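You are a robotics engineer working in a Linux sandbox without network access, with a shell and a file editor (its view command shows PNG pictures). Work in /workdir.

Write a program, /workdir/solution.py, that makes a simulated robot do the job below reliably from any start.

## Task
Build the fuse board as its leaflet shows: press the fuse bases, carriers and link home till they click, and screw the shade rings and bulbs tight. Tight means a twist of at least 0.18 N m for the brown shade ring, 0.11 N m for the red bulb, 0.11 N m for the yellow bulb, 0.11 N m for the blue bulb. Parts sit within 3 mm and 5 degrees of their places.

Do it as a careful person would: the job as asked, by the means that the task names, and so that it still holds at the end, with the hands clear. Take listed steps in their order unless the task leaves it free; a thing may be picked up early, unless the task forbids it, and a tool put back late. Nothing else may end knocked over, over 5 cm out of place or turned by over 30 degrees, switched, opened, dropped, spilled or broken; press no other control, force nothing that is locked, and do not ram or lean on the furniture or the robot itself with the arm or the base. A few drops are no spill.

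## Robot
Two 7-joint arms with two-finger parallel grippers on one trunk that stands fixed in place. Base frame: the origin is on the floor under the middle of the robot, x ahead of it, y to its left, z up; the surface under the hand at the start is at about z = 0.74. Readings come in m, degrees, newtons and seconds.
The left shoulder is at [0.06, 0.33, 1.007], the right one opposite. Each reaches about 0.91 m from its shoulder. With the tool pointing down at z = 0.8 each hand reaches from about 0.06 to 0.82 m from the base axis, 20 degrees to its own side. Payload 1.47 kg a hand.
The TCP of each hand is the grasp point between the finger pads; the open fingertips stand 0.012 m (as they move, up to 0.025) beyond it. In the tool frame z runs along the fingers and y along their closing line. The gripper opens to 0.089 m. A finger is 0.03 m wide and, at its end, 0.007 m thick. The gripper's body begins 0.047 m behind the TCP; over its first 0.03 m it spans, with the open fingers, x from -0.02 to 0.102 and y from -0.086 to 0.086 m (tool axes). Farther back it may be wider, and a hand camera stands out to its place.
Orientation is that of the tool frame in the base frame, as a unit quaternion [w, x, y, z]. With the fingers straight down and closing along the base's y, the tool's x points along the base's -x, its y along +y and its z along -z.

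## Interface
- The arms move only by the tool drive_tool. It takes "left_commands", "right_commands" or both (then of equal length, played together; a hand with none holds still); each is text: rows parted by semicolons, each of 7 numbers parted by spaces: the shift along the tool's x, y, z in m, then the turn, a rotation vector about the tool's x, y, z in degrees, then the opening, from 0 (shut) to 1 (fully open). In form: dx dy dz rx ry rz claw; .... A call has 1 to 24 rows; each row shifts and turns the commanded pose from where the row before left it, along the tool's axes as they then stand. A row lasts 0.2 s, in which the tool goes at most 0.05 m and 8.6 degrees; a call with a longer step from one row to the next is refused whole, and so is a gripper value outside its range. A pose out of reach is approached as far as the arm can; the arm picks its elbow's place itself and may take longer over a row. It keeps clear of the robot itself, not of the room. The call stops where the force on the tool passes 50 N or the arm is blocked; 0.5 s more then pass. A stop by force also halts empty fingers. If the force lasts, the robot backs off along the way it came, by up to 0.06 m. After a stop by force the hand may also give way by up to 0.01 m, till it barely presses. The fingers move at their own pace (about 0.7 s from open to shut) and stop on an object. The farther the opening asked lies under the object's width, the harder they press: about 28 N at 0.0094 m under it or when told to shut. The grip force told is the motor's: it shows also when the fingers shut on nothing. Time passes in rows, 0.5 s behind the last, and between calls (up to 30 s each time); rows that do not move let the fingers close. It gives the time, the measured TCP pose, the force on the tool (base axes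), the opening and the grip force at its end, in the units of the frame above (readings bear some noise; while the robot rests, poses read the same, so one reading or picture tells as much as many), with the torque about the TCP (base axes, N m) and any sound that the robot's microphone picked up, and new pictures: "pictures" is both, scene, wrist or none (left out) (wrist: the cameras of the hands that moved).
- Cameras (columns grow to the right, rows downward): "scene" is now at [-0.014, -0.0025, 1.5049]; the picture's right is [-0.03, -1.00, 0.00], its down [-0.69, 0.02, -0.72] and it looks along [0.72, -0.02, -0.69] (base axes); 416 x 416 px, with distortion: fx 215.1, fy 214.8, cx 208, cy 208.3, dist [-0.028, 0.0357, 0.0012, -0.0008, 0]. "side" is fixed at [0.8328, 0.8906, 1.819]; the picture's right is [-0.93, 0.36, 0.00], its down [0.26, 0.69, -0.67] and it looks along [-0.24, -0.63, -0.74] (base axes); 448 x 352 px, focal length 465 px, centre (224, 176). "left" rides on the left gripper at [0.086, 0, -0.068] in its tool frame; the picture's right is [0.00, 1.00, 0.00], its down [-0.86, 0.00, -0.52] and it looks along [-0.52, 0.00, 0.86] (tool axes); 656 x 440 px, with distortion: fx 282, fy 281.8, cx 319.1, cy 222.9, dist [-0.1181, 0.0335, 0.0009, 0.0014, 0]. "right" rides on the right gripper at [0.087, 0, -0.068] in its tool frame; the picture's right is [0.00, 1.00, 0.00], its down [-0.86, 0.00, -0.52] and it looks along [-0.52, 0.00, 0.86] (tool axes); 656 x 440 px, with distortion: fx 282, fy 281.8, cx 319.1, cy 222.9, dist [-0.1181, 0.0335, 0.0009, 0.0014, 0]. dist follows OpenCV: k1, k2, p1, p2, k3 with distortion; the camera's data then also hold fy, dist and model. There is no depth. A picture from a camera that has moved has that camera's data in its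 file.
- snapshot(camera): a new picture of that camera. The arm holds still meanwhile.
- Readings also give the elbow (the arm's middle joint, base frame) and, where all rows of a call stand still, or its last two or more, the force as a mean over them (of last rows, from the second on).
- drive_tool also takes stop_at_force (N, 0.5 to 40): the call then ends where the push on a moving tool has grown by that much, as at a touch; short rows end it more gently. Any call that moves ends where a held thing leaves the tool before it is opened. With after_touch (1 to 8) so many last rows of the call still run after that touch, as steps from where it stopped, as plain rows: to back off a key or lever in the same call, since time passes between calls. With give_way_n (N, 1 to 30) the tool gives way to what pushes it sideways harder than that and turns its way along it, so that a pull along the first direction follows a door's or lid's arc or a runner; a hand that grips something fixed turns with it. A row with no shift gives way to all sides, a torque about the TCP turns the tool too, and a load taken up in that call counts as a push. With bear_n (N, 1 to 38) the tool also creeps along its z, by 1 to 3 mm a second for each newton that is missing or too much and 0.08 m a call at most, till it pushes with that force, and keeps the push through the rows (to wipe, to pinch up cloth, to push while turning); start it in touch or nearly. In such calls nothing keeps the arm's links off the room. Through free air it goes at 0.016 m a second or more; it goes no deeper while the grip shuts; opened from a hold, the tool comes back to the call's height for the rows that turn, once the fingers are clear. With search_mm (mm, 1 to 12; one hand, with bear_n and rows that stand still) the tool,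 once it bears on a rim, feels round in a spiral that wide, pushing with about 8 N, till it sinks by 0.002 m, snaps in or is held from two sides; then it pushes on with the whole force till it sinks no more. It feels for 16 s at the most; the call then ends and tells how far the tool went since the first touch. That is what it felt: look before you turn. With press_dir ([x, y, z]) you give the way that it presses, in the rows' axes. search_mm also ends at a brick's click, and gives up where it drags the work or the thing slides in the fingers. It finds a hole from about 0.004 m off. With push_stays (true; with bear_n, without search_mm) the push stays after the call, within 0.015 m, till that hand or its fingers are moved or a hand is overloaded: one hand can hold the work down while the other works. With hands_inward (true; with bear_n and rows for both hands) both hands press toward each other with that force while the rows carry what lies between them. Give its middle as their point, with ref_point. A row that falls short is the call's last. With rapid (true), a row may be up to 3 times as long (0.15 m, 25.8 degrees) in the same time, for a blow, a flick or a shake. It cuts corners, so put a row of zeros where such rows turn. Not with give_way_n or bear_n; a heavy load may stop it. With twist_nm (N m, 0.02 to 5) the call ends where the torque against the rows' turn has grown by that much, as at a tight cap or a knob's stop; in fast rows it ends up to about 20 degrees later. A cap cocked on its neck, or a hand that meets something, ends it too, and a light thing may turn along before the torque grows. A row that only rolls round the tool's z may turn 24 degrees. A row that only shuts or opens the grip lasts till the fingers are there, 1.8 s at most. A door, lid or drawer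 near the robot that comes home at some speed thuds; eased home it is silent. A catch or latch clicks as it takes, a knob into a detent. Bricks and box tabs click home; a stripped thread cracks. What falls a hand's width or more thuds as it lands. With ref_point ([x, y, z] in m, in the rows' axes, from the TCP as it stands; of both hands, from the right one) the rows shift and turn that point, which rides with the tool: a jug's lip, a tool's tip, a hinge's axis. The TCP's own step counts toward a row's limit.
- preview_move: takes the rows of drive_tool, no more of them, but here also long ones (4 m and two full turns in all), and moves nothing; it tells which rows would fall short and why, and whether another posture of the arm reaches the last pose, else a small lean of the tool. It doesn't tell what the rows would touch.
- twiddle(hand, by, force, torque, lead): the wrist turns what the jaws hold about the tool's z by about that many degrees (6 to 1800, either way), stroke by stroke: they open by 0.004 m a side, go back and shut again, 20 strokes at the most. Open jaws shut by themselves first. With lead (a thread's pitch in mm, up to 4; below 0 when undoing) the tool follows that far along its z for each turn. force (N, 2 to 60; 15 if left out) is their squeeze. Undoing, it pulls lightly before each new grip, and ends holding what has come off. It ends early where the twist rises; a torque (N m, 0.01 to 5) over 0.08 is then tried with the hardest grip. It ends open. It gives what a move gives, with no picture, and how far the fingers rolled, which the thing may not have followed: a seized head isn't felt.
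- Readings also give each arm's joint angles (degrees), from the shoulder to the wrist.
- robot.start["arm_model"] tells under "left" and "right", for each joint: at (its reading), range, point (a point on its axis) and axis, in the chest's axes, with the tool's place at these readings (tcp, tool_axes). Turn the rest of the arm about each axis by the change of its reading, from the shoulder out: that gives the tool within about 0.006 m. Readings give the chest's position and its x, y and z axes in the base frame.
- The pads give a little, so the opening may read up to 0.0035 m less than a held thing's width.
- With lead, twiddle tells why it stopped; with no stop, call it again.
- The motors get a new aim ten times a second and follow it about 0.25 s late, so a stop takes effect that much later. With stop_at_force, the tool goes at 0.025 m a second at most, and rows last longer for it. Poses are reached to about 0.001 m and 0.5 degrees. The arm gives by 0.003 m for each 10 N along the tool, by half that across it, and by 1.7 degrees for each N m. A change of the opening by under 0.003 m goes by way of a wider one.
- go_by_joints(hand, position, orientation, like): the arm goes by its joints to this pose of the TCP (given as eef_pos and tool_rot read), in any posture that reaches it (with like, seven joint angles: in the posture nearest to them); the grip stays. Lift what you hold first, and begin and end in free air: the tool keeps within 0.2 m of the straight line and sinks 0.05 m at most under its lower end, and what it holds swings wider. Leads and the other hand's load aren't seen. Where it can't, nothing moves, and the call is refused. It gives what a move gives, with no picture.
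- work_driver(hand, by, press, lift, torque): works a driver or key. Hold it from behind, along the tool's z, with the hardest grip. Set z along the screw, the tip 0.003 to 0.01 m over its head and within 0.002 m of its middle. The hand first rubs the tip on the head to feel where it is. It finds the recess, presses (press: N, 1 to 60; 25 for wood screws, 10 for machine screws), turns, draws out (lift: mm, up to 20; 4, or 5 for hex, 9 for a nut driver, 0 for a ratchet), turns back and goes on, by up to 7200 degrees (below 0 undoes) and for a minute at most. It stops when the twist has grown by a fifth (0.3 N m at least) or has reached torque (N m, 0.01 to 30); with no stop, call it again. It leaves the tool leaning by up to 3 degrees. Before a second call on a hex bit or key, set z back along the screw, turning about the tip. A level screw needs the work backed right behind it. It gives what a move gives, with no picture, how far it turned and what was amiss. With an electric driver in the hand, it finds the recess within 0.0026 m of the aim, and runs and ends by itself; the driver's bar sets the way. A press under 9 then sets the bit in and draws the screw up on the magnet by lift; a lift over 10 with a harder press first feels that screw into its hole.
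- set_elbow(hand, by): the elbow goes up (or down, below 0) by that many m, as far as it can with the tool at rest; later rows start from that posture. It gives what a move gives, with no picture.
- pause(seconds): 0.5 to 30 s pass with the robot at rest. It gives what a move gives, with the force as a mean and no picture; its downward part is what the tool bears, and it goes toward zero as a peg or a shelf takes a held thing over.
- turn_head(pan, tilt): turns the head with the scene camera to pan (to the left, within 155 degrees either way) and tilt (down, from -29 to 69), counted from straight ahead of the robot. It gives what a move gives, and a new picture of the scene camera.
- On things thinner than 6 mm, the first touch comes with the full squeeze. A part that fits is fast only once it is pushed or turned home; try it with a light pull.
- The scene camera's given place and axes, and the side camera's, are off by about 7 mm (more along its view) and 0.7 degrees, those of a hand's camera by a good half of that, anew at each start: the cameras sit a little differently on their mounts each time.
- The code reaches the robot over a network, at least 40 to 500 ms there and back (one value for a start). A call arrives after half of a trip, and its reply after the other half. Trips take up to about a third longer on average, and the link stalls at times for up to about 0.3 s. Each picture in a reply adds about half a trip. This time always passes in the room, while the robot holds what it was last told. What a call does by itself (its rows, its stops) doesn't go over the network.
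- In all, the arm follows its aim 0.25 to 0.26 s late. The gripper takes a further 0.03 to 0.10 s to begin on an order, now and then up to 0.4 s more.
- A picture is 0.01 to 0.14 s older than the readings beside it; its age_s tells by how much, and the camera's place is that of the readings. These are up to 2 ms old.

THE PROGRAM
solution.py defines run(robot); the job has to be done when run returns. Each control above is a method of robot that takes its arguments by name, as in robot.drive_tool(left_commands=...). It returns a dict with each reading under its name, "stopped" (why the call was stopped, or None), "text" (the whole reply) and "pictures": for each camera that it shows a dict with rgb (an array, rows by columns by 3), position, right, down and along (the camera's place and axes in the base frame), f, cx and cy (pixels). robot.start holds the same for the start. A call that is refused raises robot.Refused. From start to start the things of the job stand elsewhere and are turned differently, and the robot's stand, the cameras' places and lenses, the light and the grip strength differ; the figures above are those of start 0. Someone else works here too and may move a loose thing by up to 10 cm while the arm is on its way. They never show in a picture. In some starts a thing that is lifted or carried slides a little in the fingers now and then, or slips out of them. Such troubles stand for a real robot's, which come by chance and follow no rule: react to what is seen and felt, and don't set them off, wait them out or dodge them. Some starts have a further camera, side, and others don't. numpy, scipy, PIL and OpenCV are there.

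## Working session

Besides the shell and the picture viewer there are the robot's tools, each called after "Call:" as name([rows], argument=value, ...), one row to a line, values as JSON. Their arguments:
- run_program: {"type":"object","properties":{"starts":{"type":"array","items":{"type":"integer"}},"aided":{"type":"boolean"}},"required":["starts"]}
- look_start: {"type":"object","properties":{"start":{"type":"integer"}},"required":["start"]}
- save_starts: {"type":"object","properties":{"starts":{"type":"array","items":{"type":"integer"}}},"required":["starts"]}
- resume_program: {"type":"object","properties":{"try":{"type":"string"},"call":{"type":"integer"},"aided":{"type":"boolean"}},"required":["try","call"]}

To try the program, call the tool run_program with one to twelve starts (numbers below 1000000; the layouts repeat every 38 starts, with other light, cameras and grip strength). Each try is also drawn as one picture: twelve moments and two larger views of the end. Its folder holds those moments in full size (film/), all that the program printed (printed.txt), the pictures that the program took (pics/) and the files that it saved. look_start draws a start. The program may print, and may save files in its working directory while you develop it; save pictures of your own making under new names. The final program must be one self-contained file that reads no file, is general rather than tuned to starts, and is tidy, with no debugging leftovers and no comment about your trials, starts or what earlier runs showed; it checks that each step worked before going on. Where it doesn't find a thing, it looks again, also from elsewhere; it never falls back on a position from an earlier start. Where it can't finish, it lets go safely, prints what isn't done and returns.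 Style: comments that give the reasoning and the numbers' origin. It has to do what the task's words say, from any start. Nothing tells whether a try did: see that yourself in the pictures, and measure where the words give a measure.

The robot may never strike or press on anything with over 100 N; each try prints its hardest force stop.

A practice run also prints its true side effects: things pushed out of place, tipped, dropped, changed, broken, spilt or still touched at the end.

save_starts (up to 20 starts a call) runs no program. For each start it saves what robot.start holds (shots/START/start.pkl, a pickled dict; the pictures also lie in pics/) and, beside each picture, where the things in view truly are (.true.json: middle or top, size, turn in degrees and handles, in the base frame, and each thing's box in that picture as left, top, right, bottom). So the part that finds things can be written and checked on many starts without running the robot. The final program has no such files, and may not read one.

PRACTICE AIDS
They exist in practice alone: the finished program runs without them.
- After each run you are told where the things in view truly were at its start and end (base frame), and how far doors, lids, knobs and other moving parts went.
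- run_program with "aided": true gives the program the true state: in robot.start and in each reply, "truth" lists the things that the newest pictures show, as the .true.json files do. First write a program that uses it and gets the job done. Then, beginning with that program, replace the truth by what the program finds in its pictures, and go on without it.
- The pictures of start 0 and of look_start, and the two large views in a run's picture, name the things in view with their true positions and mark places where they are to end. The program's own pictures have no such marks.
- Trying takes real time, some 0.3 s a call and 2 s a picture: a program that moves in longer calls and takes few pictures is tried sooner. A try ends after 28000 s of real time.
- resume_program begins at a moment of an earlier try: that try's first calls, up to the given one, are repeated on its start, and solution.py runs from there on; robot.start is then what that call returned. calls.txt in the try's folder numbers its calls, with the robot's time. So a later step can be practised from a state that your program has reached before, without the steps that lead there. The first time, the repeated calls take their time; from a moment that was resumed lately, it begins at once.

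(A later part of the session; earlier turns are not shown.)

```bash
cd /workdir; cat src/m2_arm.py src/m3_terrain.py src/m6_motion.py
```

```text
# ---------------------------------------------------------------- arm and hand

FULL_GAP = 88.9
PAD_LENGTH, PAD_HALF_WIDTH = 38.0, 15.0
CAMERA = shift((86.5, 0, -67.5)) @ turn(Y, -31.1) @ turn(Z, 90)  # nominal mount, from the task's figures


def tip(gap):
    """How far the fingertips stand beyond the TCP: they swing on 55 mm links as the hand shuts."""
    return np.sqrt(55.0 ** 2 - (gap / 2 - 9.0) ** 2) - 30.04


# Points on the outside of a finger, from its tip's inner edge: the pad, 7 thick, the rib behind it, the links.
FINGER = np.vstack([grid(np.linspace(-15, 15, 5), (0, 7), [0]), grid((-15, 15), (0, 7), (-7, -15, -26, -38)),
                    grid((-8, 8), [13.5], (-11, -20, -30)), grid((-14, 14), (0, 17), [-42]),
                    grid((-8, 8), [26], [-51]), grid((-8, 8), [34], [-60])])
# The rest of the hand in the tool frame: its body, the box on its back, the camera and the flange.
PALM = np.vstack([grid((-20, 0, 18, 36), np.linspace(-52, 52, 7), [-47]), grid((-28, 37), np.linspace(-50, 50, 5), [-85]),
                  grid((-20, 25), (-56, 56), (-70, -100)), grid([-58], (-16, 16), (-80, -100, -120)),
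                  *[grid([x], (-14, 14), [z]) for x, z in ((73, -77), (86, -70), (99, -65), (113, -87), (55, -103))],
                  *[circle(radius, z, 8)[:, :3] for radius, z in ((48, -150), (55, -200), (55, -290))]])


def finger_points(gap):
    """Both fingers with their knuckles in the tool frame, for one gap or an array of them."""
    gap = np.asarray(gap, float)[..., None, None]
    knuckle = grid((-8, 8), [55], [-35]) + 0.37 * gap * (Y - Z)
    side = np.concatenate([FINGER + gap / 2 * Y + tip(gap) * Z, knuckle], -2)
    return np.concatenate([side, side * (1, -1, 1)], -2)


SWIVEL = 28.0  # keeps the elbow's housing off the shelf, which may stand 120 mm beside the shoulder
# Balls that cover an arm's housings with all joints at zero: link, ahead, outward, up (from the shoulder), radius.
HOUSINGS = [(2, 26, 10, 150, 65), (2, 52, 0, 293, 65), (2, 52, 62, 293, 58), (3, -25, 0, 420, 58),
            (4, -25, 45, 550, 55), (4, -25, 45, 635, 55), (5, -101, 0, 635, 55)]


class Chain:
    """An arm's kinematics. The seventh freedom is fixed by swinging the elbow inward by SWIVEL."""

    def __init__(self, model, chest):
        self.range = np.array(model['range'], float)
        self.axes, self.points = unit(np.array(model['axis'], float)), 1000 * (np.array(model['point']) + chest)
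        self.tool = shift(1000 * (np.array(model['tcp']) + chest))
        self.tool[:3, :3] = Rotation.from_matrix(np.transpose(model['tool_axes'])).as_matrix()
        links = self.links(-np.array(model['at']))  # from here on everything refers to all joints at zero
        self.axes = np.array([link[:3, :3] @ axis for link, axis in zip(links, self.axes)])
        self.points = np.array([moved(link, point[None])[0] for link, point in zip(links, self.points)])
        self.tool = links[6] @ self.tool
        self.shoulder, elbow, wrist = self.points[[0, 3, 4]]
        self.upper, self.fore = elbow - self.shoulder, wrist - elbow
        self.wrist_out, _, self.wrist_down = abs(origin(self.tool) - wrist)
        self.outward = np.sign(self.shoulder[1])

    def links(self, joints):
        poses = [np.eye(4)]
        for i in range(7):
            poses.append(poses[-1] @ turn_about(self.points[i], self.axes[i], joints[..., i]))
        return poses[1:]

    def forward(self, joints):
        """The tool's pose and the middles of the housings."""
        links = self.links(joints)
        middles = [moved(links[i], self.shoulder + [(x, y * self.outward, z)]) for i, x, y, z, _ in HOUSINGS]
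        return links[6] @ self.tool, np.concatenate(middles, -2)

    def solve(self, tools):
        """Joint angles for an array of tool poses, and a strain that is inf where they are out of reach."""
        def roll_axis(link, direction):  # a link's roll axis misses the elbow, so it is askew to the link
            return unit(link[2] * direction - link[0] * np.cross(side, direction))

        z, swivel = tools[:, :3, 2], np.radians(-self.outward * SWIVEL)
        flange = origin(tools) - self.wrist_down * z
        upper, fore = length(self.upper), length(self.fore)
        wrist = flange - self.wrist_out * unit((flange - self.shoulder) * (1, 1, 0))
        for _ in range(14):  # the wrist sits off the tool's axis, on the side that the forearm decides
            span = length(wrist - self.shoulder)
            out = (wrist - self.shoulder) / span[:, None]
            side = unit(np.cross(Z, out))
            side = np.cos(swivel) * side - np.sin(swivel) * np.cross(out, side)
            bend = np.arccos(np.clip((upper ** 2 + span ** 2 - fore ** 2) / (2 * upper * span), -1, 1))[:, None]
            elbow = self.shoulder + upper * (np.cos(bend) * out + np.sin(bend) * np.cross(out, side))
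            hinge = np.cross(roll_axis(self.fore, wrist - elbow), z)
            spread = length(hinge)
            hinge = unit(hinge) * np.where(dot(hinge, side) < 0, -1, 1)[:, None]
            miss = flange - self.wrist_out * np.cross(z, hinge) - wrist
            wrist = wrist + 0.8 * miss
        raised = roll_axis(self.upper, elbow - self.shoulder)
        joints, rotation = np.zeros((len(tools), 7)), np.eye(3)
        for i, (start, end) in enumerate(((Y, np.cross(Z, raised)), (Z, raised), (Y, side), (self.fore, wrist - elbow),
                                          (Y, hinge), (self.tool[:3, 2], z), (self.tool[:3, 0], tools[:, :3, 0]))):
            axis, start = rotation @ self.axes[i], rotation @ start
            joints[:, i] = np.degrees(np.arctan2(dot(np.cross(start, end), axis), dot(start, end)))
            rotation = rotation @ turn(self.axes[i], joints[:, i])[:, :3, :3]
        # The model is good to 6 mm, and a stretched arm or a straight wrist follows lines badly.
        spare = upper + fore - span
        room = np.minimum(joints - self.range[:, 0], self.range[:, 1] - joints).min(1)
        fine = (length(miss) < 1) & (spare > 9) & (span > 230) & (spread > 0.3) & (room > 8) & (abs(joints[:, 4]) < 95)
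        strain = np.maximum(1 - spare / 35, 0) + np.maximum(1 - spread / 0.5, 0) + np.maximum(1 - room / 30, 0)
        return joints, np.where(fine, strain, np.inf)

class Terrain:
    """The height of everything on the bench, on a 1 mm grid in the board's frame. Whatever lies
    below that height counts as solid, which suits a hand that always comes from above.
    `daring` takes that many mm off the margins that the hand keeps."""
    LOW, SIZE = np.array([-560, -640]), (1000, 1400)

    def __init__(self, board, parts=(), daring=0.0):
        self.to_board, self.daring = inv(board), daring
        ahead = np.arange(self.SIZE[0])[:, None] + self.LOW[0] - LEAFLET_FOOT
        heights = np.full(self.SIZE, TABLE_TOP, np.float32) + np.float32(LEAFLET_SLOPE * np.maximum(ahead, 0))
        self.surfaces = np.full(self.SIZE, UNKNOWN, np.uint8)
        for box, surface in BENCH:
            (x0, y0), (x1, y1) = np.maximum(np.reshape(box[:4], (2, 2)).T - self.LOW, 0).astype(int)
            heights[x0:x1, y0:y1] = np.maximum(heights[x0:x1, y0:y1], box[5])
            self.surfaces[x0:x1, y0:y1] = surface
        discs = [((LAMP_ROW, y), *step) for y in COLUMNS.values() for step in HOLDER_STEPS]
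        for centre, radius, top in discs + [(hole, 15, MAT_TOP + 3) for hole in RACK_HOLES]:
            for plan, value in ((heights, top), (self.surfaces, UNKNOWN)):
                cv2.circle(plan, np.round(centre - self.LOW)[::-1].astype(int), round(radius), value, -1)
        for part in parts:
            index, z = self.cells(moved(part.pose, part.kind.shape.skin))
            np.maximum.at(heights, index, z + 0.5)
        discs = {gap: cv2.getStructuringElement(cv2.MORPH_ELLIPSE, (2 * gap + 1,) * 2) for gap in (2, 7)}
        self.heights = {gap: cv2.dilate(heights, disc) for gap, disc in discs.items()}
        self.heights.update({0: heights, -2: cv2.erode(heights, discs[2])})

    def cells(self, points):
        points = moved(self.to_board, points)
        index = np.clip(points[..., :2] - self.LOW, 0, np.array(self.SIZE) - 1).astype(int)
        return (index[..., 0], index[..., 1]), points[..., 2]

    def above(self, points, gap):
        """Each point's height over all that stands within `gap` (-2, 0, 2 or 7 mm) of it sideways."""
        index, z = self.cells(points)
        return np.minimum(z - self.heights[gap][index], self.off_shelf(points) - gap)

    def off_shelf(self, points):
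        return (moved(self.to_board, points)[..., :2] - (SHELF_END, SHELF_FACE)).max(-1)

    def arm_room(self, housings):
        """Room left for the arm's housings, which are high up, so that only shelf and leaflets matter."""
        radii = np.array(HOUSINGS)[:, 4]
        return np.minimum(self.off_shelf(housings) - radii, self.above(housings, 7) - 2 * radii).min(-1)

    def finger_room(self, tools, opening, gap=2):
        """Room left (mm, below 0 where it is too tight) for fingers that work close to things."""
        return self.above(moved(tools, finger_points(opening)), gap).min(-1) - 1.2 + self.daring

    def palm_room(self, tools):
        return self.above(moved(tools, PALM), 7).min(-1) - 6 + self.daring

    def travel_room(self, tools, points):
        """The same for points that ride on the tool while the arm travels."""
        return self.above(moved(tools, points), 7).min(-1) - 10


# ---------------------------------------------------------------- moving an arm

PARKED = 146, 33, -157, 100, 11, 112  # the hand high up in front of its shoulder, clear of the other arm's work


class Arm:
    """One arm with its hand and camera: readings, straight moves, and checked travel by the joints."""

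    def __init__(self, job, name):
        self.job, self.name, self.mount = job, name, CAMERA
        self.chain = Chain(job.reading['arm_model'][name], np.array(job.reading['chest position']))
        self.opening = self.gap  # the gap last asked for
        self.aim = None  # the pose last asked for, while the arm is known to follow it
        self.shunned = []  # tool poses at which something went wrong
        self.part, self.grip = None, None  # what it holds, and how: a GRIP array of one
        self.missed = False  # whether that part has missed its place since it was picked
        self.clicked = False  # whether a catch has been heard to take

    def read(self, key):
        return np.array(self.job.reading[f'{self.name}_{key}'], float)

    @property
    def pose(self):
        pose = shift(1000 * self.read('eef_pos'))
        pose[:3, :3] = Rotation.from_quat(np.roll(self.read('tool_rot'), -1)).as_matrix()
        return pose

    @property
    def gap(self):
        return 1000 * float(self.read('finger_gap'))

    @property
    def joints(self):
        return self.read('joint angles')

    @property
    def hold(self):
        """The tool's pose in the frame of the part that it holds."""
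        return self.grip['tool'][0]

    @property
    def commanded(self):
        """Every move ends some 0.4 mm off at random. Counting rows from the aim keeps that from adding up."""
        return self.pose if self.aim is None else self.aim

    def order(self, name, **arguments):
        """A call that moves the arm, and after which what it holds has to be still there."""
        reply = self.job.call(name, **arguments)
        self.aim = None
        for sound in re.findall('snap|pop', ' '.join(re.findall('heard:.*', reply['text']))):
            self.clicked, fitted = sound == 'snap', [part for part in self.job.parts if part.fast and part.kind.stage < 2]
            if sound == 'pop' and fitted:  # a catch has let go again
                min(fitted, key=lambda part: length(origin(part.pose - self.pose))).fast = False
        if self.part and ('left the tool' in (reply['stopped'] or '') or self.gap < self.grip['width'][0] - 4.5):
            part, self.part = self.part, None
            part.pose, part.doubtful = self.pose @ inv(self.hold), True
            raise Trouble(f'the {part.kind.name} slipped out of the fingers')
        return reply

    def drive(self, poses, step=25.0, **options):
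        """Runs straight from pose to pose, in rows of at most `step` mm and 8 degrees. True if it was stopped."""
        rows = []
        for start, end in zip([self.commanded, *poses], poses):
            way, angles = origin(end) - origin(start), turn_of(inv(start) @ end)
            shares = np.linspace(0, 1, int(max(length(way) / step, length(angles) / 8)) + 2)[:, None]
            path = shift(shares * way) @ start @ turn(shares * angles)
            steps = inv(path[:-1]) @ path[1:]
            rows += [' '.join(f'{value:.6f}' for value in (*origin(row) / 1000, *turn_of(row), min(self.opening / 89, 1))) for row in steps]
        for first in range(0, len(rows), 24):
            if self.order('drive_tool', **{f'{self.name}_commands': ';'.join(rows[first:first + 24])}, **options)['stopped']:
                return True
        if 'bear_n' not in options and length(origin(self.pose) - origin(poses[-1])) < 6:
            self.aim = poses[-1]
        return False

    def slide(self, target, step=25.0, **options):
        return self.drive([target], step, **options)

    def lower(self, depth, step, force):
        """Goes straight down till it meets that force; the stop takes the push off again. True if it did."""
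        return self.slide(shift(-depth * Z) @ self.commanded, step, stop_at_force=force)

    def feel_for_hole(self, force):
        self.drive([self.commanded] * 2, bear_n=force, press_dir=(-self.pose[2, :3]).tolist(), search_mm=3)

    def press(self):
        """Pushes till a catch clicks. The bases take about 7 N, the carriers' clips up to 15."""
        for force in (18, 30):
            if not self.clicked:
                self.lower(35, 2, force)
                self.job.note('pressed', force, origin(self.pose), self.clicked, self.read('wrist_force'))

    def set_gap(self, opening):
        known, self.opening = self.aim, max(opening, 0)
        self.slide(self.commanded)
        self.aim = known

    def back_off(self):
        self.slide(self.commanded @ shift(-BACK * Z), 12)

    def let_go(self):
        self.part = None
        self.set_gap(self.grip['width'][0] + SPARE)
        self.back_off()

    def put_away(self):
        """The last resort with a part in the hand: straight down till it touches, and open."""
        self.part.doubtful = True
        self.lower(250, 3, 4)
        self.let_go()

    def load_points(self):
        """Points on the hand and on what it holds, in the tool frame."""
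        points = [finger_points(self.gap), PALM]
        return np.vstack(points + ([moved(inv(self.hold), self.part.kind.shape.sparse)] if self.part else []))

    def bodies(self, joints):
        """Middles of balls, about 60 mm in radius, that cover the arm and its hand."""
        tools, housings = self.chain.forward(joints)
        return np.concatenate([housings, moved(tools, np.outer((-40, -110, -180), Z))], -2)

    def postures(self, tools, terrain):
        """Joint angles and strain for tool poses; the strain is inf where the arm's links would touch."""
        joints, strain = self.chain.solve(tools)
        fine = np.isfinite(strain)
        bodies, parked = self.bodies(joints[fine]), self.job.other(self).bodies(np.r_[PARKED, 0])
        apart = length(bodies[:, :, None] - parked).min((1, 2))
        strain[fine] += np.where((terrain.arm_room(bodies[:, :-3]) > 0) & (apart > 160), 0, np.inf)
        for tool in self.shunned:
            strain += 2 * ((length(origin(tools - tool)) < 12) & (np.einsum('nij,ij->n', tools[:, :3, :3], tool[:3, :3]) > 2.9))
        return joints, strain

    def leg_is_clear(self, start, end, terrain, points):
        count = int(abs(end - start).max() / 6 + abs(end - start)[:4].max()) + 3
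        tools, housings = self.chain.forward(np.linspace(start, end, count))
        other = self.job.other(self)
        apart = length(np.concatenate([moved(tools, points[::8]), housings], 1)[:, :, None] - other.bodies(other.joints)).min((1, 2))
        rooms = np.array([terrain.travel_room(tools, points), terrain.arm_room(housings), apart - 125])
        return np.all(rooms.min(1) >= np.minimum(rooms[:, [0, -1]].min(1) - 1, 0))  # or no tighter than at its ends

    def travel(self, target, joints, terrain):
        """Goes by the joints, as low as it safely can, so that a part that slips does not fall far.
        Pitching the whole arm up about the shoulder lifts the hand even at the end of its reach."""
        def lifts(tool):
            axis = unit(np.cross(origin(tool) - self.chain.shoulder, Z))
            postures, strain = self.postures(turn_about(self.chain.shoulder, axis, angles) @ tool, terrain)
            return [(0, [])] + [(angles[i], [postures[i]]) for i in np.flatnonzero(np.isfinite(strain))]

        angles, points = np.array([1, 3, 6, 10, 16, 25, 40]), self.load_points()
        ways = sorted(itertools.product(lifts(self.pose), lifts(target)), key=lambda way: way[0][0] + way[1][0])
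        for middle, ((_, first), (_, last)) in itertools.product(([], [np.r_[PARKED, joints[6]]]), ways):
            route = [self.joints, *first, *middle, *last, joints]
            if all(self.leg_is_clear(a, b, terrain, points) for a, b in zip(route, route[1:])):
                for posture in route[1:-1]:
                    self.leg(posture)
                return self.leg(joints, target)
        self.shunned.append(target)
        raise Trouble(f'no clear way for the {self.name} arm')

    def go(self, target, terrain):
        """A short way is a straight move; a longer one goes by the joints."""
        change = inv(self.pose) @ target
        if length(origin(change)) < 25 and length(turn_of(change)) < 20:
            return self.slide(target)
        joints, strain = self.postures(target[None], terrain)
        if np.isinf(strain[0]):
            raise Trouble(f'out of the {self.name} arm\'s reach')
        self.travel(target, joints[0], terrain)

    def leg(self, joints, target=None, splits=3):
        """One move by the joints. The robot refuses a swing that dips or strays far, so that goes in halves."""
        tools = self.chain.forward(np.linspace(self.joints, joints, 9))[0]
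        way, target = origin(tools), tools[-1] if target is None else target
        stray = length(way - np.linspace(way[0], way[-1], 9)).max()
        if not splits or (stray < 120 and way[:, 2].min() > way[[0, -1], 2].min() - 30):
            try:
                reply = self.order('go_by_joints', hand=self.name, position=(origin(target) / 1000).tolist(),
                                   orientation=quaternion(target), like=joints.tolist())
                if not reply['stopped'] and length(origin(self.pose) - origin(target)) < 8:
                    self.aim = target
                    return
                splits = 0
            except self.job.robot.Refused:
                pass
            if not splits:
                self.shunned.append(target)
                raise Trouble(f'the {self.name} arm did not get through')
        self.leg((self.joints + joints) / 2, splits=splits - 1)
        self.leg(joints, target, splits - 1)

    def tuck(self):
        """Parks the arm from any first posture. The hand stays high while the upper arm is nearly upright."""
        first = self.joints[0]
        for posture in ((first, 0, 15 - first, 100, 0, 80), (PARKED[0], 12, -140, 100, 0, 85), PARKED):
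            self.leg(np.r_[posture, self.joints[6]])

    def picture(self):
        self.job.call('pause', seconds=0.5)  # a picture is up to 0.14 s old, so the arm has to be at rest
        return View(self.job.call('snapshot', camera=self.name)['pictures'][self.name], self)

    def look(self, spot, offset, terrain, wrist=None):
        """A picture of a spot from about `offset` away, with the last joint near `wrist` if that is given.
        The spot comes 12 degrees off the camera's axis, on the side that the fingers leave free."""
        homeward = unit((self.chain.shoulder - spot - offset) * (1, 1, 0))
        pulls, rolls = grid(np.arange(0, 241, 30), np.arange(0, 360, 15)).T
        eyes = spot + offset + pulls[:, None] * homeward
        sight = unit(spot - eyes)
        aimed = turn(unit(np.cross(Z, sight + 1e-4 * X)), np.degrees(np.arccos(sight[:, 2])))
        tools = shift(eyes) @ aimed @ turn(Z, rolls) @ turn(X, -12) @ inv(self.mount)
        joints, cost = self.postures(tools, terrain)
        cost += pulls / 30 + abs(joints - self.joints)[:, :6].max(1) / 60
        cost += abs(joints[:, 6] - (self.joints[6] if wrist is None else wrist)) / 60
        cost[terrain.travel_room(tools, self.load_points()) < 10] = np.inf
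        best = np.argmin(cost)
        if np.isinf(cost[best]):
            raise Trouble('no place to look from')
        self.travel(tools[best], joints[best], terrain)
        return self.picture()

    def park(self, terrain):
        joints = np.r_[PARKED, self.joints[6]]
        if abs(joints - self.joints).max() > 15:
            self.travel(self.chain.forward(joints)[0], joints, terrain)
```

```bash
cd /workdir; cat src/m8_job.py
```

```text
# ---------------------------------------------------------------- the job

WHOLE_BENCH = -350, 250, -530, 425, -45, 55
SURVEY = {'left': [(-170, 20), (-170, 180), (-170, 340), (-30, 380), (-30, 220), (110, 360), (110, 210), (110, 50)],
          'right': [(-210, -80), (-210, -250), (-190, -410), (-60, -250), (-50, -420), (100, -420), (100, -270), (110, -110)]}
PATIENCE = 40  # steps allowed for a stage, which takes 3 to 10 if nothing goes wrong
SQUEEZE = 10.0  # asking for a gap this far under the part's width gives the full grip


class Job:
    def __init__(self, robot):
        self.robot, self.reading = robot, robot.start
        self.arms = [Arm(self, 'left'), Arm(self, 'right')]
        self.kinds, self.parts, self.board = kit(), [], None
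        self.patience, self.daring = PATIENCE, 0.0
        self.angles = itertools.cycle([(0, 0, 280), (-100, 0, 220), (-30, 90, 220), (-30, -90, 220)])

    def call(self, name, **arguments):
        reply = getattr(self.robot, name)(**arguments)
        if 'left_eef_pos' in reply:
            self.reading = reply
        return reply

    def other(self, arm):
        return self.arms[1 - self.arms.index(arm)]

    def on_board(self, *point):
        return moved(self.board, np.array([point], float))[0]

    def terrain(self, *without):
        return Terrain(self.board, [part for part in self.parts if part not in without], self.daring)

    def bench(self):
        return Terrain(self.board, [part for part in self.parts if part.home is not None])

    def nearest_arm(self, point):
        return min(self.arms, key=lambda arm: length(arm.chain.shoulder - point))

    # ------------------------------------------------------------ looking

    def calibrate(self):
        """Finds the board, and both hand cameras' mounts, from pictures taken with the wrist turned all round."""
        self.board = shift(origin(spot_board(View(self.reading['pictures']['scene']), np.array([620, 0, 782]), 220, 4)[1]))
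        for arm in self.arms:
            arm.tuck()
        views = []
        for arm, side in zip(self.arms, (1, -1)):
            self.other(arm).park(self.terrain())
            for (x, y), wrist in (((-70, 0), 120), ((0, 90), 40), ((40, 10), -40), ((-60, -60), -120)):
                views.append(arm.look(self.on_board(-15, 20 * side, 0), np.array([x, y * side, 225]), self.terrain(), wrist))
                if len(views) == 1:
                    self.board = spot_board(views[0], origin(self.board), 60, 2)[1]
            self.board, share = fit_board(views, self.board, (12, 9, 6, 4, 3, 2), self.terrain(), self.arms[:len(views) // 4])
        if share < 0.6:
            raise Trouble('the board was not found')
        return views

    def look_at(self, arm, spots, offsets):
        terrain, views = self.terrain(), []
        self.other(arm).park(terrain)
        for spot, offset in itertools.product(spots, offsets):
            try:
                views.append(arm.look(spot, np.array(offset), terrain))
            except Trouble as trouble:
                print(f'One picture left out: {trouble}')
        return views

    def missing(self):
        return [kind for kind in self.kinds for _ in kind.homes[sum(part.kind is kind for part in self.parts):]]

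    def free_homes(self, kind):
        return [home for home in kind.homes if not any(part.home is home for part in self.parts)]

    def follow_board(self, views, arms=()):
        """The board shifts by a millimetre or so within its stops whenever something is pressed into it."""
        board, share = fit_board(views, self.board, (5, 3, 2, 2), self.terrain(), arms)
        self.note('board', share, origin(inv(self.board) @ board), turn_of(inv(self.board) @ board)[2])
        if share > 0.5:
            self.board = board
        for part in self.parts:
            if part.home is not None:
                part.pose = self.board @ part.home

    def take_stock(self, views, box):
        """Checks the loose parts in a box of the board's frame against new pictures, and seeks the missing."""
        bench = self.bench()
        for view in views:
            view.classify(bench)
        for part in list(self.parts):
            place = origin(inv(self.board) @ part.pose)
            if part.home is None and np.all((place > box[0::2]) & (place < box[1::2])):
                if len(good_views(views, part.kind.shape, part.pose, bench)) > 1:
                    if examine(part.kind, part.pose, views, bench).quality < 0.75 * part.quality:
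                        self.note('gone', part.kind.name)
                        self.parts.remove(part)
        for part in search(self.missing(), views, box, bench, self.parts):
            self.note('found', part.kind.name, part.quality, origin(part.pose), lean(part.pose))
            self.parts.append(part)
            for home in self.free_homes(part.kind):
                if sits_over(part.kind, inv(self.board) @ part.pose, home, part.kind.thread + (5 if part.kind.stage < 2 else 1.5)):
                    part.home, part.pose, part.fast = home, self.board @ home, part.kind.stage == 2

    def survey(self, views=()):
        """Looks over the whole bench, from another angle each time, and adds a second round if need be.
        The first survey sees the board from far apart, which settles the cameras' roll."""
        views, uncalibrated = list(views), self.arms if views else ()
        for _ in range(2):
            self.patience -= 3
            offset = next(self.angles)
            for arm in self.arms[::-1]:
                views += self.look_at(arm, [self.on_board(x, y, MAT_TOP) for x, y in SURVEY[arm.name]], [offset])
            self.follow_board(views, uncalibrated)
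            self.take_stock(views, np.array(WHOLE_BENCH))
            if not self.missing():
                return

    def look_again(self, part):
        """Seeks a part near its last place, as far as someone may have moved it, and then everywhere."""
        x, y, _ = origin(inv(self.board) @ part.pose)
        spot = self.on_board(x, y, MAT_TOP)
        views = self.look_at(self.nearest_arm(spot), [spot], [(-90, 0, 260), (0, 90, 260), (40, 0, 270), (0, -90, 260)])
        self.parts.remove(part)
        self.take_stock(views, np.array([x - 160, x + 160, y - 160, y + 160, -45, 100]))
        if part.kind in self.missing():
            self.survey()
        for found in self.parts:
            found.unmoved |= found.kind is part.kind and max(difference(part.kind, found.pose, part.pose)) < 3

    def confirm(self, part, view):
        """Checks in a close picture that a part still lies where it did, and refines its place.
        Edges decide, as the glossy parts mirror their surroundings when they are seen at a slant."""
        swing = 0 if part.kind.shape.round and lean(part.pose) < 10 else 10
        pose, score = relocate(part.kind.shape, part.pose, view, self.terrain(part), (9, 9, 0, 0, 0, swing), (2, 2, 0.2, 0.4, 0.4, 2))
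        self.note('confirm', score, difference(part.kind, pose, part.pose))
        if score > 0.4:
            part.pose = pose
        elif not part.unmoved:
            raise Trouble(f'the {part.kind.name} is not where it was')

    def measure_grip(self, arm, terrain):
        """Finds how the part sits in the hand. It can only have slid along the pads or turned on them.
        The fingers hide much of it, so a slide is believed on less evidence once the part has missed its place."""
        view, expected, axes = arm.picture(), arm.pose @ inv(arm.hold), arm.pose[:3, :3]
        spreads = (0.6, 0.4, 0.6, 1.5, 1.5, 1.5) if arm.part.kind.stage == 4 else (0.6, 0.1, 0.6, 0.1, 1.2, 0.1)  # a globe may sit any way
        margin = 0.03 if arm.missed else 0.22 if arm.part.kind.perches else 0.12  # the black link hardly shows between black fingers
        pose, score = relocate(arm.part.kind.shape, expected, view, terrain, (12, 0, 12, 0, 21, 0), spreads, axes, margin)
        self.note('grip', score, (origin(pose) - origin(expected)) @ axes, turn_of(pose @ inv(expected)) @ axes)
        if score > 0.3:
            arm.grip['tool'] = inv(pose) @ arm.pose

    def inspect(self, arm, part):
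        """Checks in a picture that a part sits at the right height in its place."""
        view = arm.look(origin(part.pose) * (1, 0.7, 1), np.array([-130, 0, 190]), self.terrain())
        self.follow_board([view])
        pose, score = relocate(part.kind.shape, part.pose, view, self.terrain(part), (0, 0, 24, 0, 0, 0), (0.1, 0.1, 2, 0.5, 0.5, 0.5))
        self.note('seat', score, origin(pose) - origin(part.pose), lean(pose))
        if part.kind.stage >= 2 and (score < 0.3 or length(origin(pose - part.pose)) > 2.8):  # for the others the click tells
            part.home, part.fast, part.doubtful = None, False, True
            raise Trouble(f'the {part.kind.name} does not look seated')

    # ------------------------------------------------------------ handling

    def pick(self, move):
        arm, part, width, terrain = move.arm, move.part, move.grip['width'][0], self.terrain()
        self.note('move', part.kind.name, arm.name, width, 180 - lean(part.pose @ move.approach), 180 - lean(move.grip['tool'][0]), move.home is None, move.cost, self.daring)
        openings = np.minimum(width + np.array([SPARE, 10, 13, 16]), FULL_GAP)
        roomy = terrain.finger_room(part.pose @ move.approach, np.minimum(openings + 3, FULL_GAP)) > 0
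        opening = openings[roomy].max(initial=openings[0])
        self.other(arm).park(terrain)
        arm.set_gap(opening)
        arm.go(part.pose @ move.approach @ shift(-BACK * Z), terrain)
        part.doubtful = True
        self.confirm(part, arm.picture())
        tool = part.pose @ move.approach
        arm.slide(tool @ shift((10 - BACK) * Z))
        if not arm.slide(tool, 4, stop_at_force=6):
            arm.set_gap(width - SQUEEZE)
            self.note('gap', arm.gap - width)
            if -3.5 < arm.gap - width < 2.5:  # the pads give by up to 3.5 mm
                arm.part, arm.grip, arm.missed, part.doubtful = part, move.grip, False, False
                if not arm.slide(shift(30 * Z) @ tool, 5, stop_at_force=10):
                    return
                arm.part, part.doubtful = None, True
        arm.shunned.append(tool)
        arm.set_gap(opening)
        arm.back_off()
        raise Trouble(f'the fingers did not get hold of the {part.kind.name}')

    def bring(self, move):
        """Carries the held part over its target, and returns the tool's pose there. The part
        may slide in the fingers on the way, so its place in the hand is measured on arrival."""
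        arm, kind, terrain = move.arm, move.part.kind, self.terrain(move.part)
        target, rise = (move.target, 30) if move.home is None else (shift(kind.thread * Z) @ move.target, kind.entry - kind.thread + 15)
        for _ in range(3):
            if move.home is None:
                costs = grip_costs([arm], kind, arm.grip, target, rise, terrain)[0, 0]
            else:
                costs = home_costs([arm], kind, arm.grip, move.target, terrain)[0, 0]
            if np.isinf(costs).all():
                raise Trouble(f'the {kind.name} has slid too far in the fingers')
            turned, before = target @ kind.symmetry[np.argmin(costs)], arm.hold.copy()
            arm.go(shift(rise * Z) @ turned @ before, terrain)
            self.measure_grip(arm, terrain)
            if max(np.divide(difference(kind, inv(arm.hold), inv(before)), (2.5, 4))) < 1:
                return turned @ arm.hold
        arm.shunned.append(turned @ arm.hold)
        raise Trouble(f'the {kind.name} keeps sliding in the fingers')

    def set_down(self, move):
        arm, part, tool = move.arm, move.part, self.bring(move)
        arm.slide(shift(5 * Z) @ tool, 4, stop_at_force=4) or arm.lower(25, 0.6, 2.5)
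        self.note('down', origin(arm.pose) - origin(tool))
        steady = abs(lean(part.kind.stances) - lean(move.target)).min() < 3
        part.pose, part.doubtful = move.target, not steady or length(origin(arm.pose - tool)) > 4
        arm.let_go()

    def insert(self, move):
        """Lowers the part into its place, feeling for the hole where it meets a rim, and presses it till it clicks."""
        arm, part, kind, tool = move.arm, move.part, move.part.kind, self.bring(move)
        depth, snaps, arm.clicked = kind.entry - kind.thread, kind.stage < 2, False
        within = lambda top: -4 < (arm.pose - tool)[2, 3] < top
        arm.slide(shift((depth + 2.5) * Z) @ tool, 3, stop_at_force=4) or arm.lower(depth + 15, 0.8, 3 if snaps else 2)
        self.note('lowered', origin(arm.pose) - origin(tool), arm.read('wrist_force'))
        if not (arm.clicked or within(depth - 2 if snaps else 3)):
            arm.feel_for_hole(12 if snaps else 4)
            self.note('searched', origin(arm.pose) - origin(tool), arm.clicked)
        if snaps and within(depth - 2):
            arm.press()
        seated = arm.clicked if snaps else within(4 if kind.thread else 16)  # from 16 mm a dome is round its tube, and drops home
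        if not seated:
            arm.shunned.append(tool)
            arm.missed = True
            if not arm.slide(shift((depth + 15) * Z) @ tool, 2, stop_at_force=15):  # one that sticks stays where it is
                raise Trouble(f'the {kind.name} did not go in')
        if kind.thread:
            self.start_thread(arm, origin(move.target))
        part.home, part.pose, part.fast = move.home, move.target, seated if snaps else not kind.thread
        arm.let_go()
        if part.fast:
            self.inspect(arm, part)

    def press_home(self, part):
        """Presses with shut fingers on a part that is in its place, but has not clicked or has come loose."""
        terrain = self.terrain()
        top = origin(part.pose) - terrain.above(origin(part.pose)[None], 2)[0] * Z
        arm, tool = plan_press(self.arms, part, top + 8 * Z, terrain)
        self.other(arm).park(terrain)
        arm.set_gap(0)
        arm.go(tool, terrain)
        arm.clicked = False
        arm.lower(20, 0.8, 3)
        arm.press()
        part.fast = arm.clicked or abs(arm.pose[2, 3] - tool[2, 3] + 8) < 2  # no click, if it was home already
        self.note('press_home', part.kind.name, arm.clicked, origin(arm.pose - tool))
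        if not part.fast:
            part.home, part.doubtful = None, True
        arm.back_off()

    # ------------------------------------------------------------ screwing

    def stroke(self, arm, poses):
        """Turns the gripped part through poses 7.5 degrees apart, following the thread down (the leads
        are 2 and 4 mm). True if the twist rose; a running thread takes up to 0.1 N m."""
        drop = np.arange(1, len(poses) + 1)[:, None] * 7.5 * 3 / 360 * Z
        return arm.drive(list(shift(-drop) @ poses), twist_nm=0.15)

    def twist(self, arm, centre):
        """The torque with which the part resists being turned clockwise, about its own axis."""
        lever = (origin(arm.pose) - centre) / 1000
        return (arm.read('torque') + np.cross(lever, arm.read('wrist_force')))[2]

    def start_thread(self, arm, centre):
        terrain = self.terrain(arm.part)
        poses = turn_about(centre, Z, -7.5 * np.arange(1, 17)) @ arm.pose
        free = np.isfinite(arm.postures(poses, terrain)[1]) & (terrain.palm_room(poses) > 0)
        free &= terrain.finger_room(poses, arm.grip['width'][0] + SPARE) > 0
        count = max(np.argmin(np.r_[free, False]), 4)
        self.note('start', count, self.stroke(arm, poses[:count]), self.twist(arm, centre), arm.read('wrist_force'))

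    def screw(self, part):
        """Turns the part stroke by stroke until it resists with 0.25 N m more than the twist asked."""
        kind, centre = part.kind, origin(part.pose)
        width = kind.grips['width'][0]
        arm, poses = plan_strokes(self.arms, part, self.terrain(part))
        self.note('strokes', arm.name, len(poses), 180 - lean(poses[0]))
        terrain = self.terrain()
        self.other(arm).park(terrain)
        arm.set_gap(width + 12)
        arm.go(poses[0] @ shift(-BACK * Z), terrain)
        amiss, turned = arm.slide(poses[0], 4, stop_at_force=8), 0.0
        while not (amiss or part.fast):
            arm.set_gap(width - SQUEEZE)
            slack = self.twist(arm, centre)
            amiss = abs(arm.gap - width) > 4 or turned > 1800  # a whole thread takes 1200 degrees at most
            if not amiss and self.stroke(arm, poses[1:]):
                twists = [self.twist(arm, centre)]
                for _ in range(8):
                    arm.slide(turn_about(centre, Z, -2.2) @ arm.commanded)
                    twists.append(self.twist(arm, centre))
                    part.fast = twists[-1] > kind.twist + 0.25
                    if part.fast:
                        break
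                self.note('twists', turned, slack, np.array(twists), arm.read('wrist_force'))
            done = np.argmin(length(turn_of(inv(arm.pose) @ poses)))
            turned += max(7.5 * done, 45)
            arm.set_gap(width + 12)
            if not (amiss or part.fast):
                arm.drive(poses[:max(done, 1)][::-1])
        self.note('turned', turned, arm.gap)
        arm.back_off()
        if amiss:
            part.home, part.doubtful = None, True
            arm.shunned.append(poses[0])
            raise Trouble(f'the {kind.name} did not get tight')
        self.inspect(arm, part)

    # ------------------------------------------------------------ order of work

    def choose(self, stage, loose):
        """The next move of a stage: in the leaflet's order, with as few set-downs as can be.
        Parts that have fallen on the board go first, then those nearest to it."""
        loose = sorted(loose, key=lambda part: (part.pose[2, 3] < self.board[2, 3], length(origin(part.pose - self.board))))
        for kind in [kind for kind in self.kinds if kind.stage == stage]:
            for home, limit, part in itertools.product(self.free_homes(kind), (SET_DOWN, np.inf), loose):
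                move = part.kind is kind and plan_move(self.arms, part, self.board, home, self.terrain(part), limit)
                if move:
                    return move

    def make_room(self, stage, loose):
        """A move that takes away the nearest neighbour of a part that the fingers cannot get at."""
        pairs = [(length(origin(part.pose - other.pose)), other) for part in loose if part.kind.stage == stage
                 for other in loose if other is not part]
        for distance, other in sorted(pairs, key=lambda pair: pair[0]):
            move = distance < 110 and plan_move(self.arms, other, self.board, None, self.terrain(other))
            if move:
                return move

    def advance(self, stage):
        """Does the next thing that a stage needs."""
        for arm in self.arms:
            if arm.part:
                arm.part.pose = arm.pose @ inv(arm.hold)
                move = self.choose(stage, [arm.part]) or plan_move(self.arms, arm.part, self.board, None, self.terrain(arm.part))
                self.note('replan', move and move.home is None, move and move.cost)
                return self.deliver(move) if move else arm.put_away()
        for part in self.parts:
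            if part.doubtful:
                return self.look_again(part)
        for part in self.parts:
            if part.home is not None and not part.fast:
                return self.screw(part) if part.kind.thread else self.press_home(part)
        loose = [part for part in self.parts if part.home is None]
        for self.daring in (0.0, 1.5, 3.0):  # the approach stops at a touch, so a tight spot may be tried
            move = self.choose(stage, loose) or (self.daring and self.make_room(stage, loose))
            if move:
                self.pick(move)
                return self.deliver(move)
        self.parts = [part for part in self.parts if part.home is not None or part.kind.stage != stage]
        self.survey()

    def deliver(self, move):
        (self.set_down if move.home is None else self.insert)(move)

    def undone(self, stage=len(STAGES)):
        """The names of the parts that are not fast yet, up to a stage."""
        return [kind.name for kind in self.kinds if kind.stage <= stage
                for _ in kind.homes[sum(part.kind is kind and part.fast for part in self.parts):]]

    def build(self):
        self.survey(self.calibrate())
        for stage in range(len(STAGES)):
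            self.patience = PATIENCE
            while self.undone(stage):
                self.patience -= 1
                if self.patience < 0:
                    raise Trouble(f'no way was found to finish the {STAGES[stage]}')
                try:
                    self.advance(stage)
                except (Trouble, self.robot.Refused) as trouble:
                    print(f'Trying again: {trouble}')

    def withdraw(self):
        for arm in self.arms:
            if arm.part:
                arm.put_away()
            arm.park(self.terrain())
```

```bash
cd /workdir; cat src/m7_plan.py src/x_debug.py
```

```text
# ---------------------------------------------------------------- planning grips and routes

BACK = 50.0  # the empty hand comes in and leaves along its fingers, from this far
SPARE = 7.0  # the least that the hand opens beyond a part's width
SET_DOWN = 4.0  # its cost, on a scale where a slant of 35 degrees or a pad a quarter bare costs 1
GRIP = np.dtype([('tool', float, (4, 4)), ('width', float), ('cost', float)])


def grips_on(shape, axis, box):
    """The ways to close the pads on two opposite faces of a box, as the tool's pose in the part's frame."""
    low, high = box[0::2], box[1::2]
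    width, frame = abs(axis) @ (high - low), shift((low + high) / 2)
    ahead = X if axis[2] else -Z
    frame[:3, :3] = np.column_stack([np.cross(axis, ahead), axis, ahead])
    face = low + (high - low) * grid(*[[0.5] if along else np.arange(0.04, 1, 0.083) for along in axis])
    area, end = np.prod(high - low) / width, tip(width)
    proud = shape.skin[abs((shape.skin - origin(frame)) @ axis) > width / 2 + 0.8][::5]
    reach = 35 if axis[2] and len(proud) else 15  # a plate's rim is only pinched to get the part out of a corner
    found = []
    for angle, side in grid(np.arange(-180, 180, 10), (-12, -9, -5, 0, 5, 9, 12) if shape.round else np.arange(-reach, reach + 1, 5)):
        tools = frame @ turn(Y, angle) @ shift(side * X + np.outer(np.arange(-12, 14, 1.0) - end, Z))
        x, _, z = np.moveaxis(moved(inv(tools), face), -1, 0)
        on_pad = (abs(x) < PAD_HALF_WIDTH - 1) & (z < end - 1) & (z > end - PAD_LENGTH)
        cover = np.minimum(on_pad.mean(1) * max(area / 300, 1), 1)  # 300 mm2 hold as well as the whole pad
        lever = length((on_pad @ face / np.maximum(on_pad.sum(1), 1)[:, None])[:, :2])
        cover[(on_pad * (end - z)).max(1) < 5.5] = 0
        x, _, z = np.moveaxis(moved(inv(tools), proud), -1, 0)
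        in_the_way = ((abs(x) < PAD_HALF_WIDTH + 2) & (z < end + 1.7)).any(1) | (moved(inv(tools), shape.hull)[..., 2] < -40).any(1)
        usable = np.flatnonzero((cover > (0.55 if shape.round else 0.35 if reach < 20 else 0.1)) & ~in_the_way & (lever < reach))
        if len(usable):  # from the shallowest grip that holds to the shallowest that covers most
            for i in np.unique(np.linspace(usable[0], usable[np.argmax(cover[usable])], 3).round().astype(int) if reach < 20 else usable[-1]):
                found.append((tools[i], width, 4 * (1 - cover[i]) + lever[i] / 8 + abs(side) / 45 + (width > 80) + (reach > 20)))
    return np.array(found, GRIP)


def grip_costs(arms, kind, grips, pose, rise, terrain):
    """The cost of each grip on a part at `pose`, by arm, grip and symmetry; inf where the hand cannot get
    there, come in along its fingers, and raise the part by `rise`."""
    tools = (pose @ kind.symmetry @ grips['tool'][:, None]).reshape(-1, 4, 4)
    slant, width = 180 - lean(tools), np.repeat(grips['width'], len(kind.symmetry))
    opening, back = np.minimum(width + SPARE, FULL_GAP), shift(-BACK * Z)
    at = np.flatnonzero(slant < 67)
    for room in (lambda: terrain.finger_room(tools[at], width[at]), lambda: terrain.finger_room(tools[at], opening[at]),
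                 lambda: terrain.palm_room(tools[at]), lambda: terrain.palm_room(tools[at] @ back),
                 lambda: terrain.finger_room(tools[at] @ back, opening[at])):
        at = at[room() > 0]
    costs = np.full((len(arms), len(tools)), np.inf)
    if len(at):
        cramped = np.clip(1 - terrain.finger_room(tools[at], opening[at], 7) / 2, 0, 1.5)
        ends = np.concatenate([tools[at], tools[at] @ back, shift(rise * Z) @ tools[at]])
        for arm, cost in zip(arms, costs):
            joints, strain = (np.array(np.split(values, 3)) for values in arm.postures(ends, terrain))
            smooth = np.ptp(joints, axis=0).max(1) < 45
            cost[at] = np.where(smooth, (slant[at] / 35) ** 2 + cramped + 1.5 * strain.max(0), np.inf)
    return costs.reshape(len(arms), len(grips), -1)


def home_costs(arms, kind, grips, home, terrain):
    """The same for fitting the part. A thread is started with the grip that brought the part, so that
    grip has to be free to turn on clockwise by three steps of the symmetry, 45 degrees."""
    costs = grip_costs(arms, kind, grips, shift(kind.thread * Z) @ home, kind.entry - kind.thread + 15, terrain)
    return np.max([np.roll(costs, steps, -1) for steps in range(4 if kind.thread else 1)], 0)


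def free_poses(kind, stances, terrain):
    """Poses in which the part can be set down: on clear, level spots in front of and between the arms."""
    heights, board = terrain.heights[0], inv(terrain.to_board)
    spots = grid(np.arange(-310, 120, 10), np.arange(-380, 381, 10), (TABLE_TOP, MAT_TOP))
    points = moved(board, spots)
    clear = np.zeros(len(spots))
    for level in (TABLE_TOP, MAT_TOP):
        room = cv2.distanceTransform(np.uint8(heights == level), cv2.DIST_L2, 5)
        clear += room[terrain.cells(points)[0]] * (spots[:, 2] == level)
    worth = np.minimum(clear, 80) - 1000 * (clear < length(kind.shape.hull[:, :2]).max() + 12)
    chosen = {np.argmax(worth - 0.2 * length(points[:, :2] - (430, y))) for y in (-150, 0, 150)}
    poses = [board @ perch for perch in kind.perches]
    for stance, spot in itertools.product(stances, sorted(chosen)):
        yaws = [0] if kind.shape.round and lean(stance) < 1 else np.arange(0, 360, 30)
        height = -moved(stance, kind.shape.hull)[:, 2].min()
        poses += list(shift(points[spot] + height * Z) @ turn(Z, yaws) @ stance)
    return np.array(poses)


class Move:
    """One pick and place; `target` is the part's pose at a home, or one to set it down in."""

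    def __init__(self, arm, part, approach, grip, target, home, cost):
        self.arm, self.part, self.approach, self.grip = arm, part, approach, grip
        self.target, self.home, self.cost = target, home, cost


def pick_costs(arms, part, terrain):
    """The costs of picking a part, and the turns of it that they refer to. A lying carrier that is
    pinched by the plate's upper rim rolls into line with the pads, so those may come at it askew."""
    kind, grips = part.kind, part.kind.grips
    turns, extras = [np.eye(4)], [grips['cost']]
    if kind.stage == 1 and lean(part.pose) > 80:
        side = np.sign(part.pose[2, 0])
        rim = side * kind.shape.boxes[0, 1], 0, kind.shape.boxes[0, 4:].mean()
        for angle in (14, 28):
            turns.append(turn_about(rim, Y, side * angle))
            extras.append(np.where(grips['width'] < 9, grips['cost'] + angle / 28, np.inf))
    costs = [grip_costs(arms, kind, grips, part.pose @ askew, 30, terrain) + extra[:, None] for askew, extra in zip(turns, extras)]
    return np.concatenate(costs, -1), np.concatenate([askew @ kind.symmetry for askew in turns])


def plan_move(arms, part, board, home, terrain, limit=np.inf):
    """The first move of the cheapest way to a home (or, with no home, to anywhere free), by up to three
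    set-downs; None if there is none under the limit. A part in a hand starts with that grip."""
    kind, grips = part.kind, part.kind.grips
    holding = np.array([arm.part is part for arm in arms])
    if holding.any():
        grips = np.r_[arms[holding.argmax()].grip, grips]
        picks, turns = np.full((len(arms), len(grips), 1), np.inf), kind.symmetry
        picks[holding, 0] = 0
    else:
        picks, turns = pick_costs(arms, part, terrain)
    first = picks.min(-1)
    if np.isinf(first).all():
        return None
    last = first + np.inf if home is None else home_costs(arms, kind, grips, board @ home, terrain).min(-1)
    targets, totals = [None if home is None else board @ home], (first + last)[None]
    if min(totals.min(), limit) > SET_DOWN:
        as_it_is = [shift(-origin(part.pose)) @ part.pose] * bool(home is None or kind.oddness(part.pose) > 0.9)
        stops = free_poses(kind, [*kind.stances, *as_it_is], terrain)
        costs = np.array([grip_costs(arms, kind, grips, stop, 30, terrain).min(-1) for stop in stops])
        rest = lean(stops) / 30 if home is None else (costs + last + grips['cost']).min((1, 2))
        for _ in range(2):
            onward = (costs + rest[:, None, None]).min(0) + grips['cost'] + SET_DOWN
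            rest = np.minimum(rest, (costs + onward).min((1, 2)))
        rest += SET_DOWN + length(origin(stops) - origin(part.pose)) / 500
        targets, totals = targets + list(stops), np.concatenate([totals, first + costs + rest[:, None, None]])
    if not totals.min() < limit:
        return None
    target, arm, index = np.unravel_index(totals.argmin(), totals.shape)
    approach = turns[picks[arm, index].argmin()] @ grips['tool'][index]
    return Move(arms[arm], part, approach, grips[[index]], targets[target], None if target else home, totals.min())


def plan_press(arms, part, point, terrain):
    """An arm, and a tool pose in which the lowest edge of its shut fingertips is at a point over a part."""
    slants = np.arange(-30, 31, 10)
    tools = turn(Y, 180 - slants) @ shift(-np.outer(PAD_HALF_WIDTH * np.sign(slants), X) - tip(0) * Z)
    tools = (turn(Z, [0, 90])[:, None] @ tools).reshape(-1, 4, 4)
    pose = shift(point - origin(part.pose)) @ part.pose
    costs = grip_costs(arms, part.kind, np.array([(tool, 0, 0) for tool in tools], GRIP), pose, 0, terrain)
    if np.isinf(costs).all():
        raise Trouble(f'no room to press the {part.kind.name}')
    arm, index, turned = np.unravel_index(costs.argmin(), costs.shape)
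    return arms[arm], pose @ part.kind.symmetry[turned] @ tools[index]


def plan_strokes(arms, part, terrain):
    """An arm, and tool poses 7.5 degrees apart, for a clockwise stroke on a ring or bulb. Where the arm is
    too short for an upright tool, the tool leans, and the part touches the pads near their low corner.
    That corner has to clear the dome under a ring, and lies 10 mm under the middle of a bulb's glass."""
    width, corner = part.kind.grips['width'][0], -3.4 if part.kind.stage == 3 else GLOBE[2] - 10
    best = np.inf, None, None
    for arm, slant in itertools.product(arms, (0, 8, -8, 15, -15, 22, -22, 28, -28)):
        touch = 9 * np.sign(slant) * X + tip(width) * Z
        tool = shift((corner + 6 * np.sin(np.radians(abs(slant)))) * Z) @ turn(Y, 180 - slant) @ shift(-touch)
        poses = shift(origin(part.pose)) @ turn(Z, -7.5 * np.arange(72)) @ tool
        joints, strain = arm.postures(poses, terrain)
        strain += arm.postures(poses @ shift(-BACK * Z), terrain)[1] / 2
        strain[(terrain.finger_room(poses, width + 12) < 0) | (terrain.palm_room(poses) < 0)] = np.inf
        for first, count in itertools.product(range(48), (7, 10, 13, 17, 21)):
            cost = strain[first:first + count].max() + abs(slant) / 25 + 25 / count
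            if cost < best[0] and abs(np.diff(joints[first:first + count], axis=0)).max() < 25:
                best = cost, arm, poses[first:first + count]
    if best[1] is None:
        raise Trouble(f'no room to turn the {part.kind.name}')
    return best[1:]

import time, pickle, traceback
np.set_printoptions(suppress=True, precision=2, linewidth=200)
LOG = []
def fmt(v):
    if isinstance(v, (float, np.floating)): return f'{v:.2f}'
    if isinstance(v, tuple): return '(' + ' '.join(map(fmt, v)) + ')'
    return str(v)
def note(self, *values):
    LOG.append(f"{self.ncalls} " + ' '.join(map(fmt, values)))
    open('notes.txt', 'a').write(LOG[-1] + '\n')
Job.note, Job.ncalls = note, 0
_call = Job.call
def call(self, name, **kw):
    try:
        reply = _call(self, name, **kw)
    except self.robot.Refused as e:
        self.note('REFUSED', name, str(e)[:200]); raise
    self.ncalls += 1
    open('replies.txt', 'a').write(f"{self.ncalls} {name} { {k: v for k, v in kw.items() if 'commands' not in k and k not in ('position', 'orientation', 'like')} } " + ' | '.join(l for l in reply['text'].split('\n') if not l.startswith(('left_', 'right_', 'chest', 'head ')))[:400] + '\n')
    if self.ncalls > 1700: raise SystemError('too long')
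    if reply['stopped'] and 'stop_at_force' not in kw and 'search_mm' not in kw and 'twist_nm' not in kw: self.note('STOP', name, reply['stopped'])
    for w in ('thud', 'crack', 'heard: pop'):
        if w in reply['text']: self.note('HEARD', w)
    return reply
Job.call = call
def dump(self, name):
    pickle.dump(dict(board=self.board, mounts=[a.mount for a in self.arms], colours=[getattr(a, 'table_colour', None) for a in self.arms], n=self.ncalls,
        parts=[(p.kind.name, p.pose, p.quality, None if p.home is None else [h is p.home for h in p.kind.homes].index(True), p.fast, p.doubtful) for p in self.parts]), open(name, 'wb'))
_advance = Job.advance
def advance(self, *a):
    if not any(arm.part for arm in self.arms): dump(self, f'state{self.ncalls}.pk')
    return _advance(self, *a)
Job.advance = advance
_print = print
def print(*a):
    open('notes.txt', 'a').write('PRINT ' + ' '.join(map(str, a)) + '\n')
def restore(job, run, n, start):
    D = pickle.load(open(f'/workdir/runs/{run}_start{start}/state{n}.pk', 'rb')); K = {k.name: k for k in job.kinds}
    job.board, job.ncalls = D['board'], D['n']
    for a, m, c in zip(job.arms, D['mounts'], D['colours']): a.mount, a.table_colour = m, c
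    for name, pose, q, h, fast, *more in D['parts']:
        job.parts.append(Part(K[name], pose, q)); job.parts[-1].fast = fast; job.parts[-1].doubtful = any(more)
        if h is not None: job.parts[-1].home = K[name].homes[h]
    job.calibrate = lambda: []
    first = job.survey
    def skip(*a, **k): job.survey = first
    job.survey = skip
def run(robot):
    if 'arm_model' not in robot.start:
        r, s, n = open('/workdir/tmp/resume.txt').read().split()
        now = robot.start; robot.start = pickle.load(open(f'/workdir/shots/{s}/start.pkl', 'rb'))
        job = Job(robot); job.reading = now
        for a in job.arms: a.opening = a.gap
        restore(job, r, n, s)
    else:
        job = Job(robot)
    try:
        job.build(); job.withdraw()
    except Exception:
        print(traceback.format_exc()[-900:])
    import resource
    for p in (print, _print): p('fast', sum(p.fast for p in job.parts), 'calls', job.ncalls, 'cpu', round(time.process_time()), 'MB', resource.getrusage(0).ru_maxrss // 1000, 'troubles', sum('Trying again' in l for l in open('notes.txt')))
_picture = Arm.picture
def picture(self):
    v = _picture(self); self.job.last_view = v
    v.n = self.job.ncalls; v.truth = self.job.truth
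    pickle.dump(dict(hand=self.name, tool=v.tool, gap=v.gap, mount=self.mount, truth=self.job.truth, board=self.job.board,
        held=self.part and (self.part.kind.name, self.hold), parts=[(p.kind.name, p.pose, p.home is not None) for p in self.job.parts], colour=getattr(self, 'table_colour', None),
        pic=dict(png=cv2.imencode('.png', v.rgb)[1], f=v.focal[0], fy=v.focal[1], cx=v.centre[0], cy=v.centre[1], dist=v.distortion)), open(f'v{v.n}.pk', 'wb'))
    return v
Arm.picture = picture
_call2 = Job.call
def call2(self, name, **kw):
    reply = _call2(self, name, **kw); self.truth = reply.get('truth'); return reply
Job.call = call2
_drive = Arm.drive
def drive(self, poses, *a, **k):
    p0 = self.pose; r = _drive(self, poses, *a, **k)
    open('replies.txt', 'a').write(f"      way {origin(poses[-1]) - origin(p0)} n {len(poses)} err {origin(self.pose) - origin(poses[-1])} {turn_of(self.pose @ inv(poses[-1]))} F {self.read('wrist_force')} T {self.read('torque')} gap {self.gap:.1f}\n")
    return r
Arm.drive = drive
```

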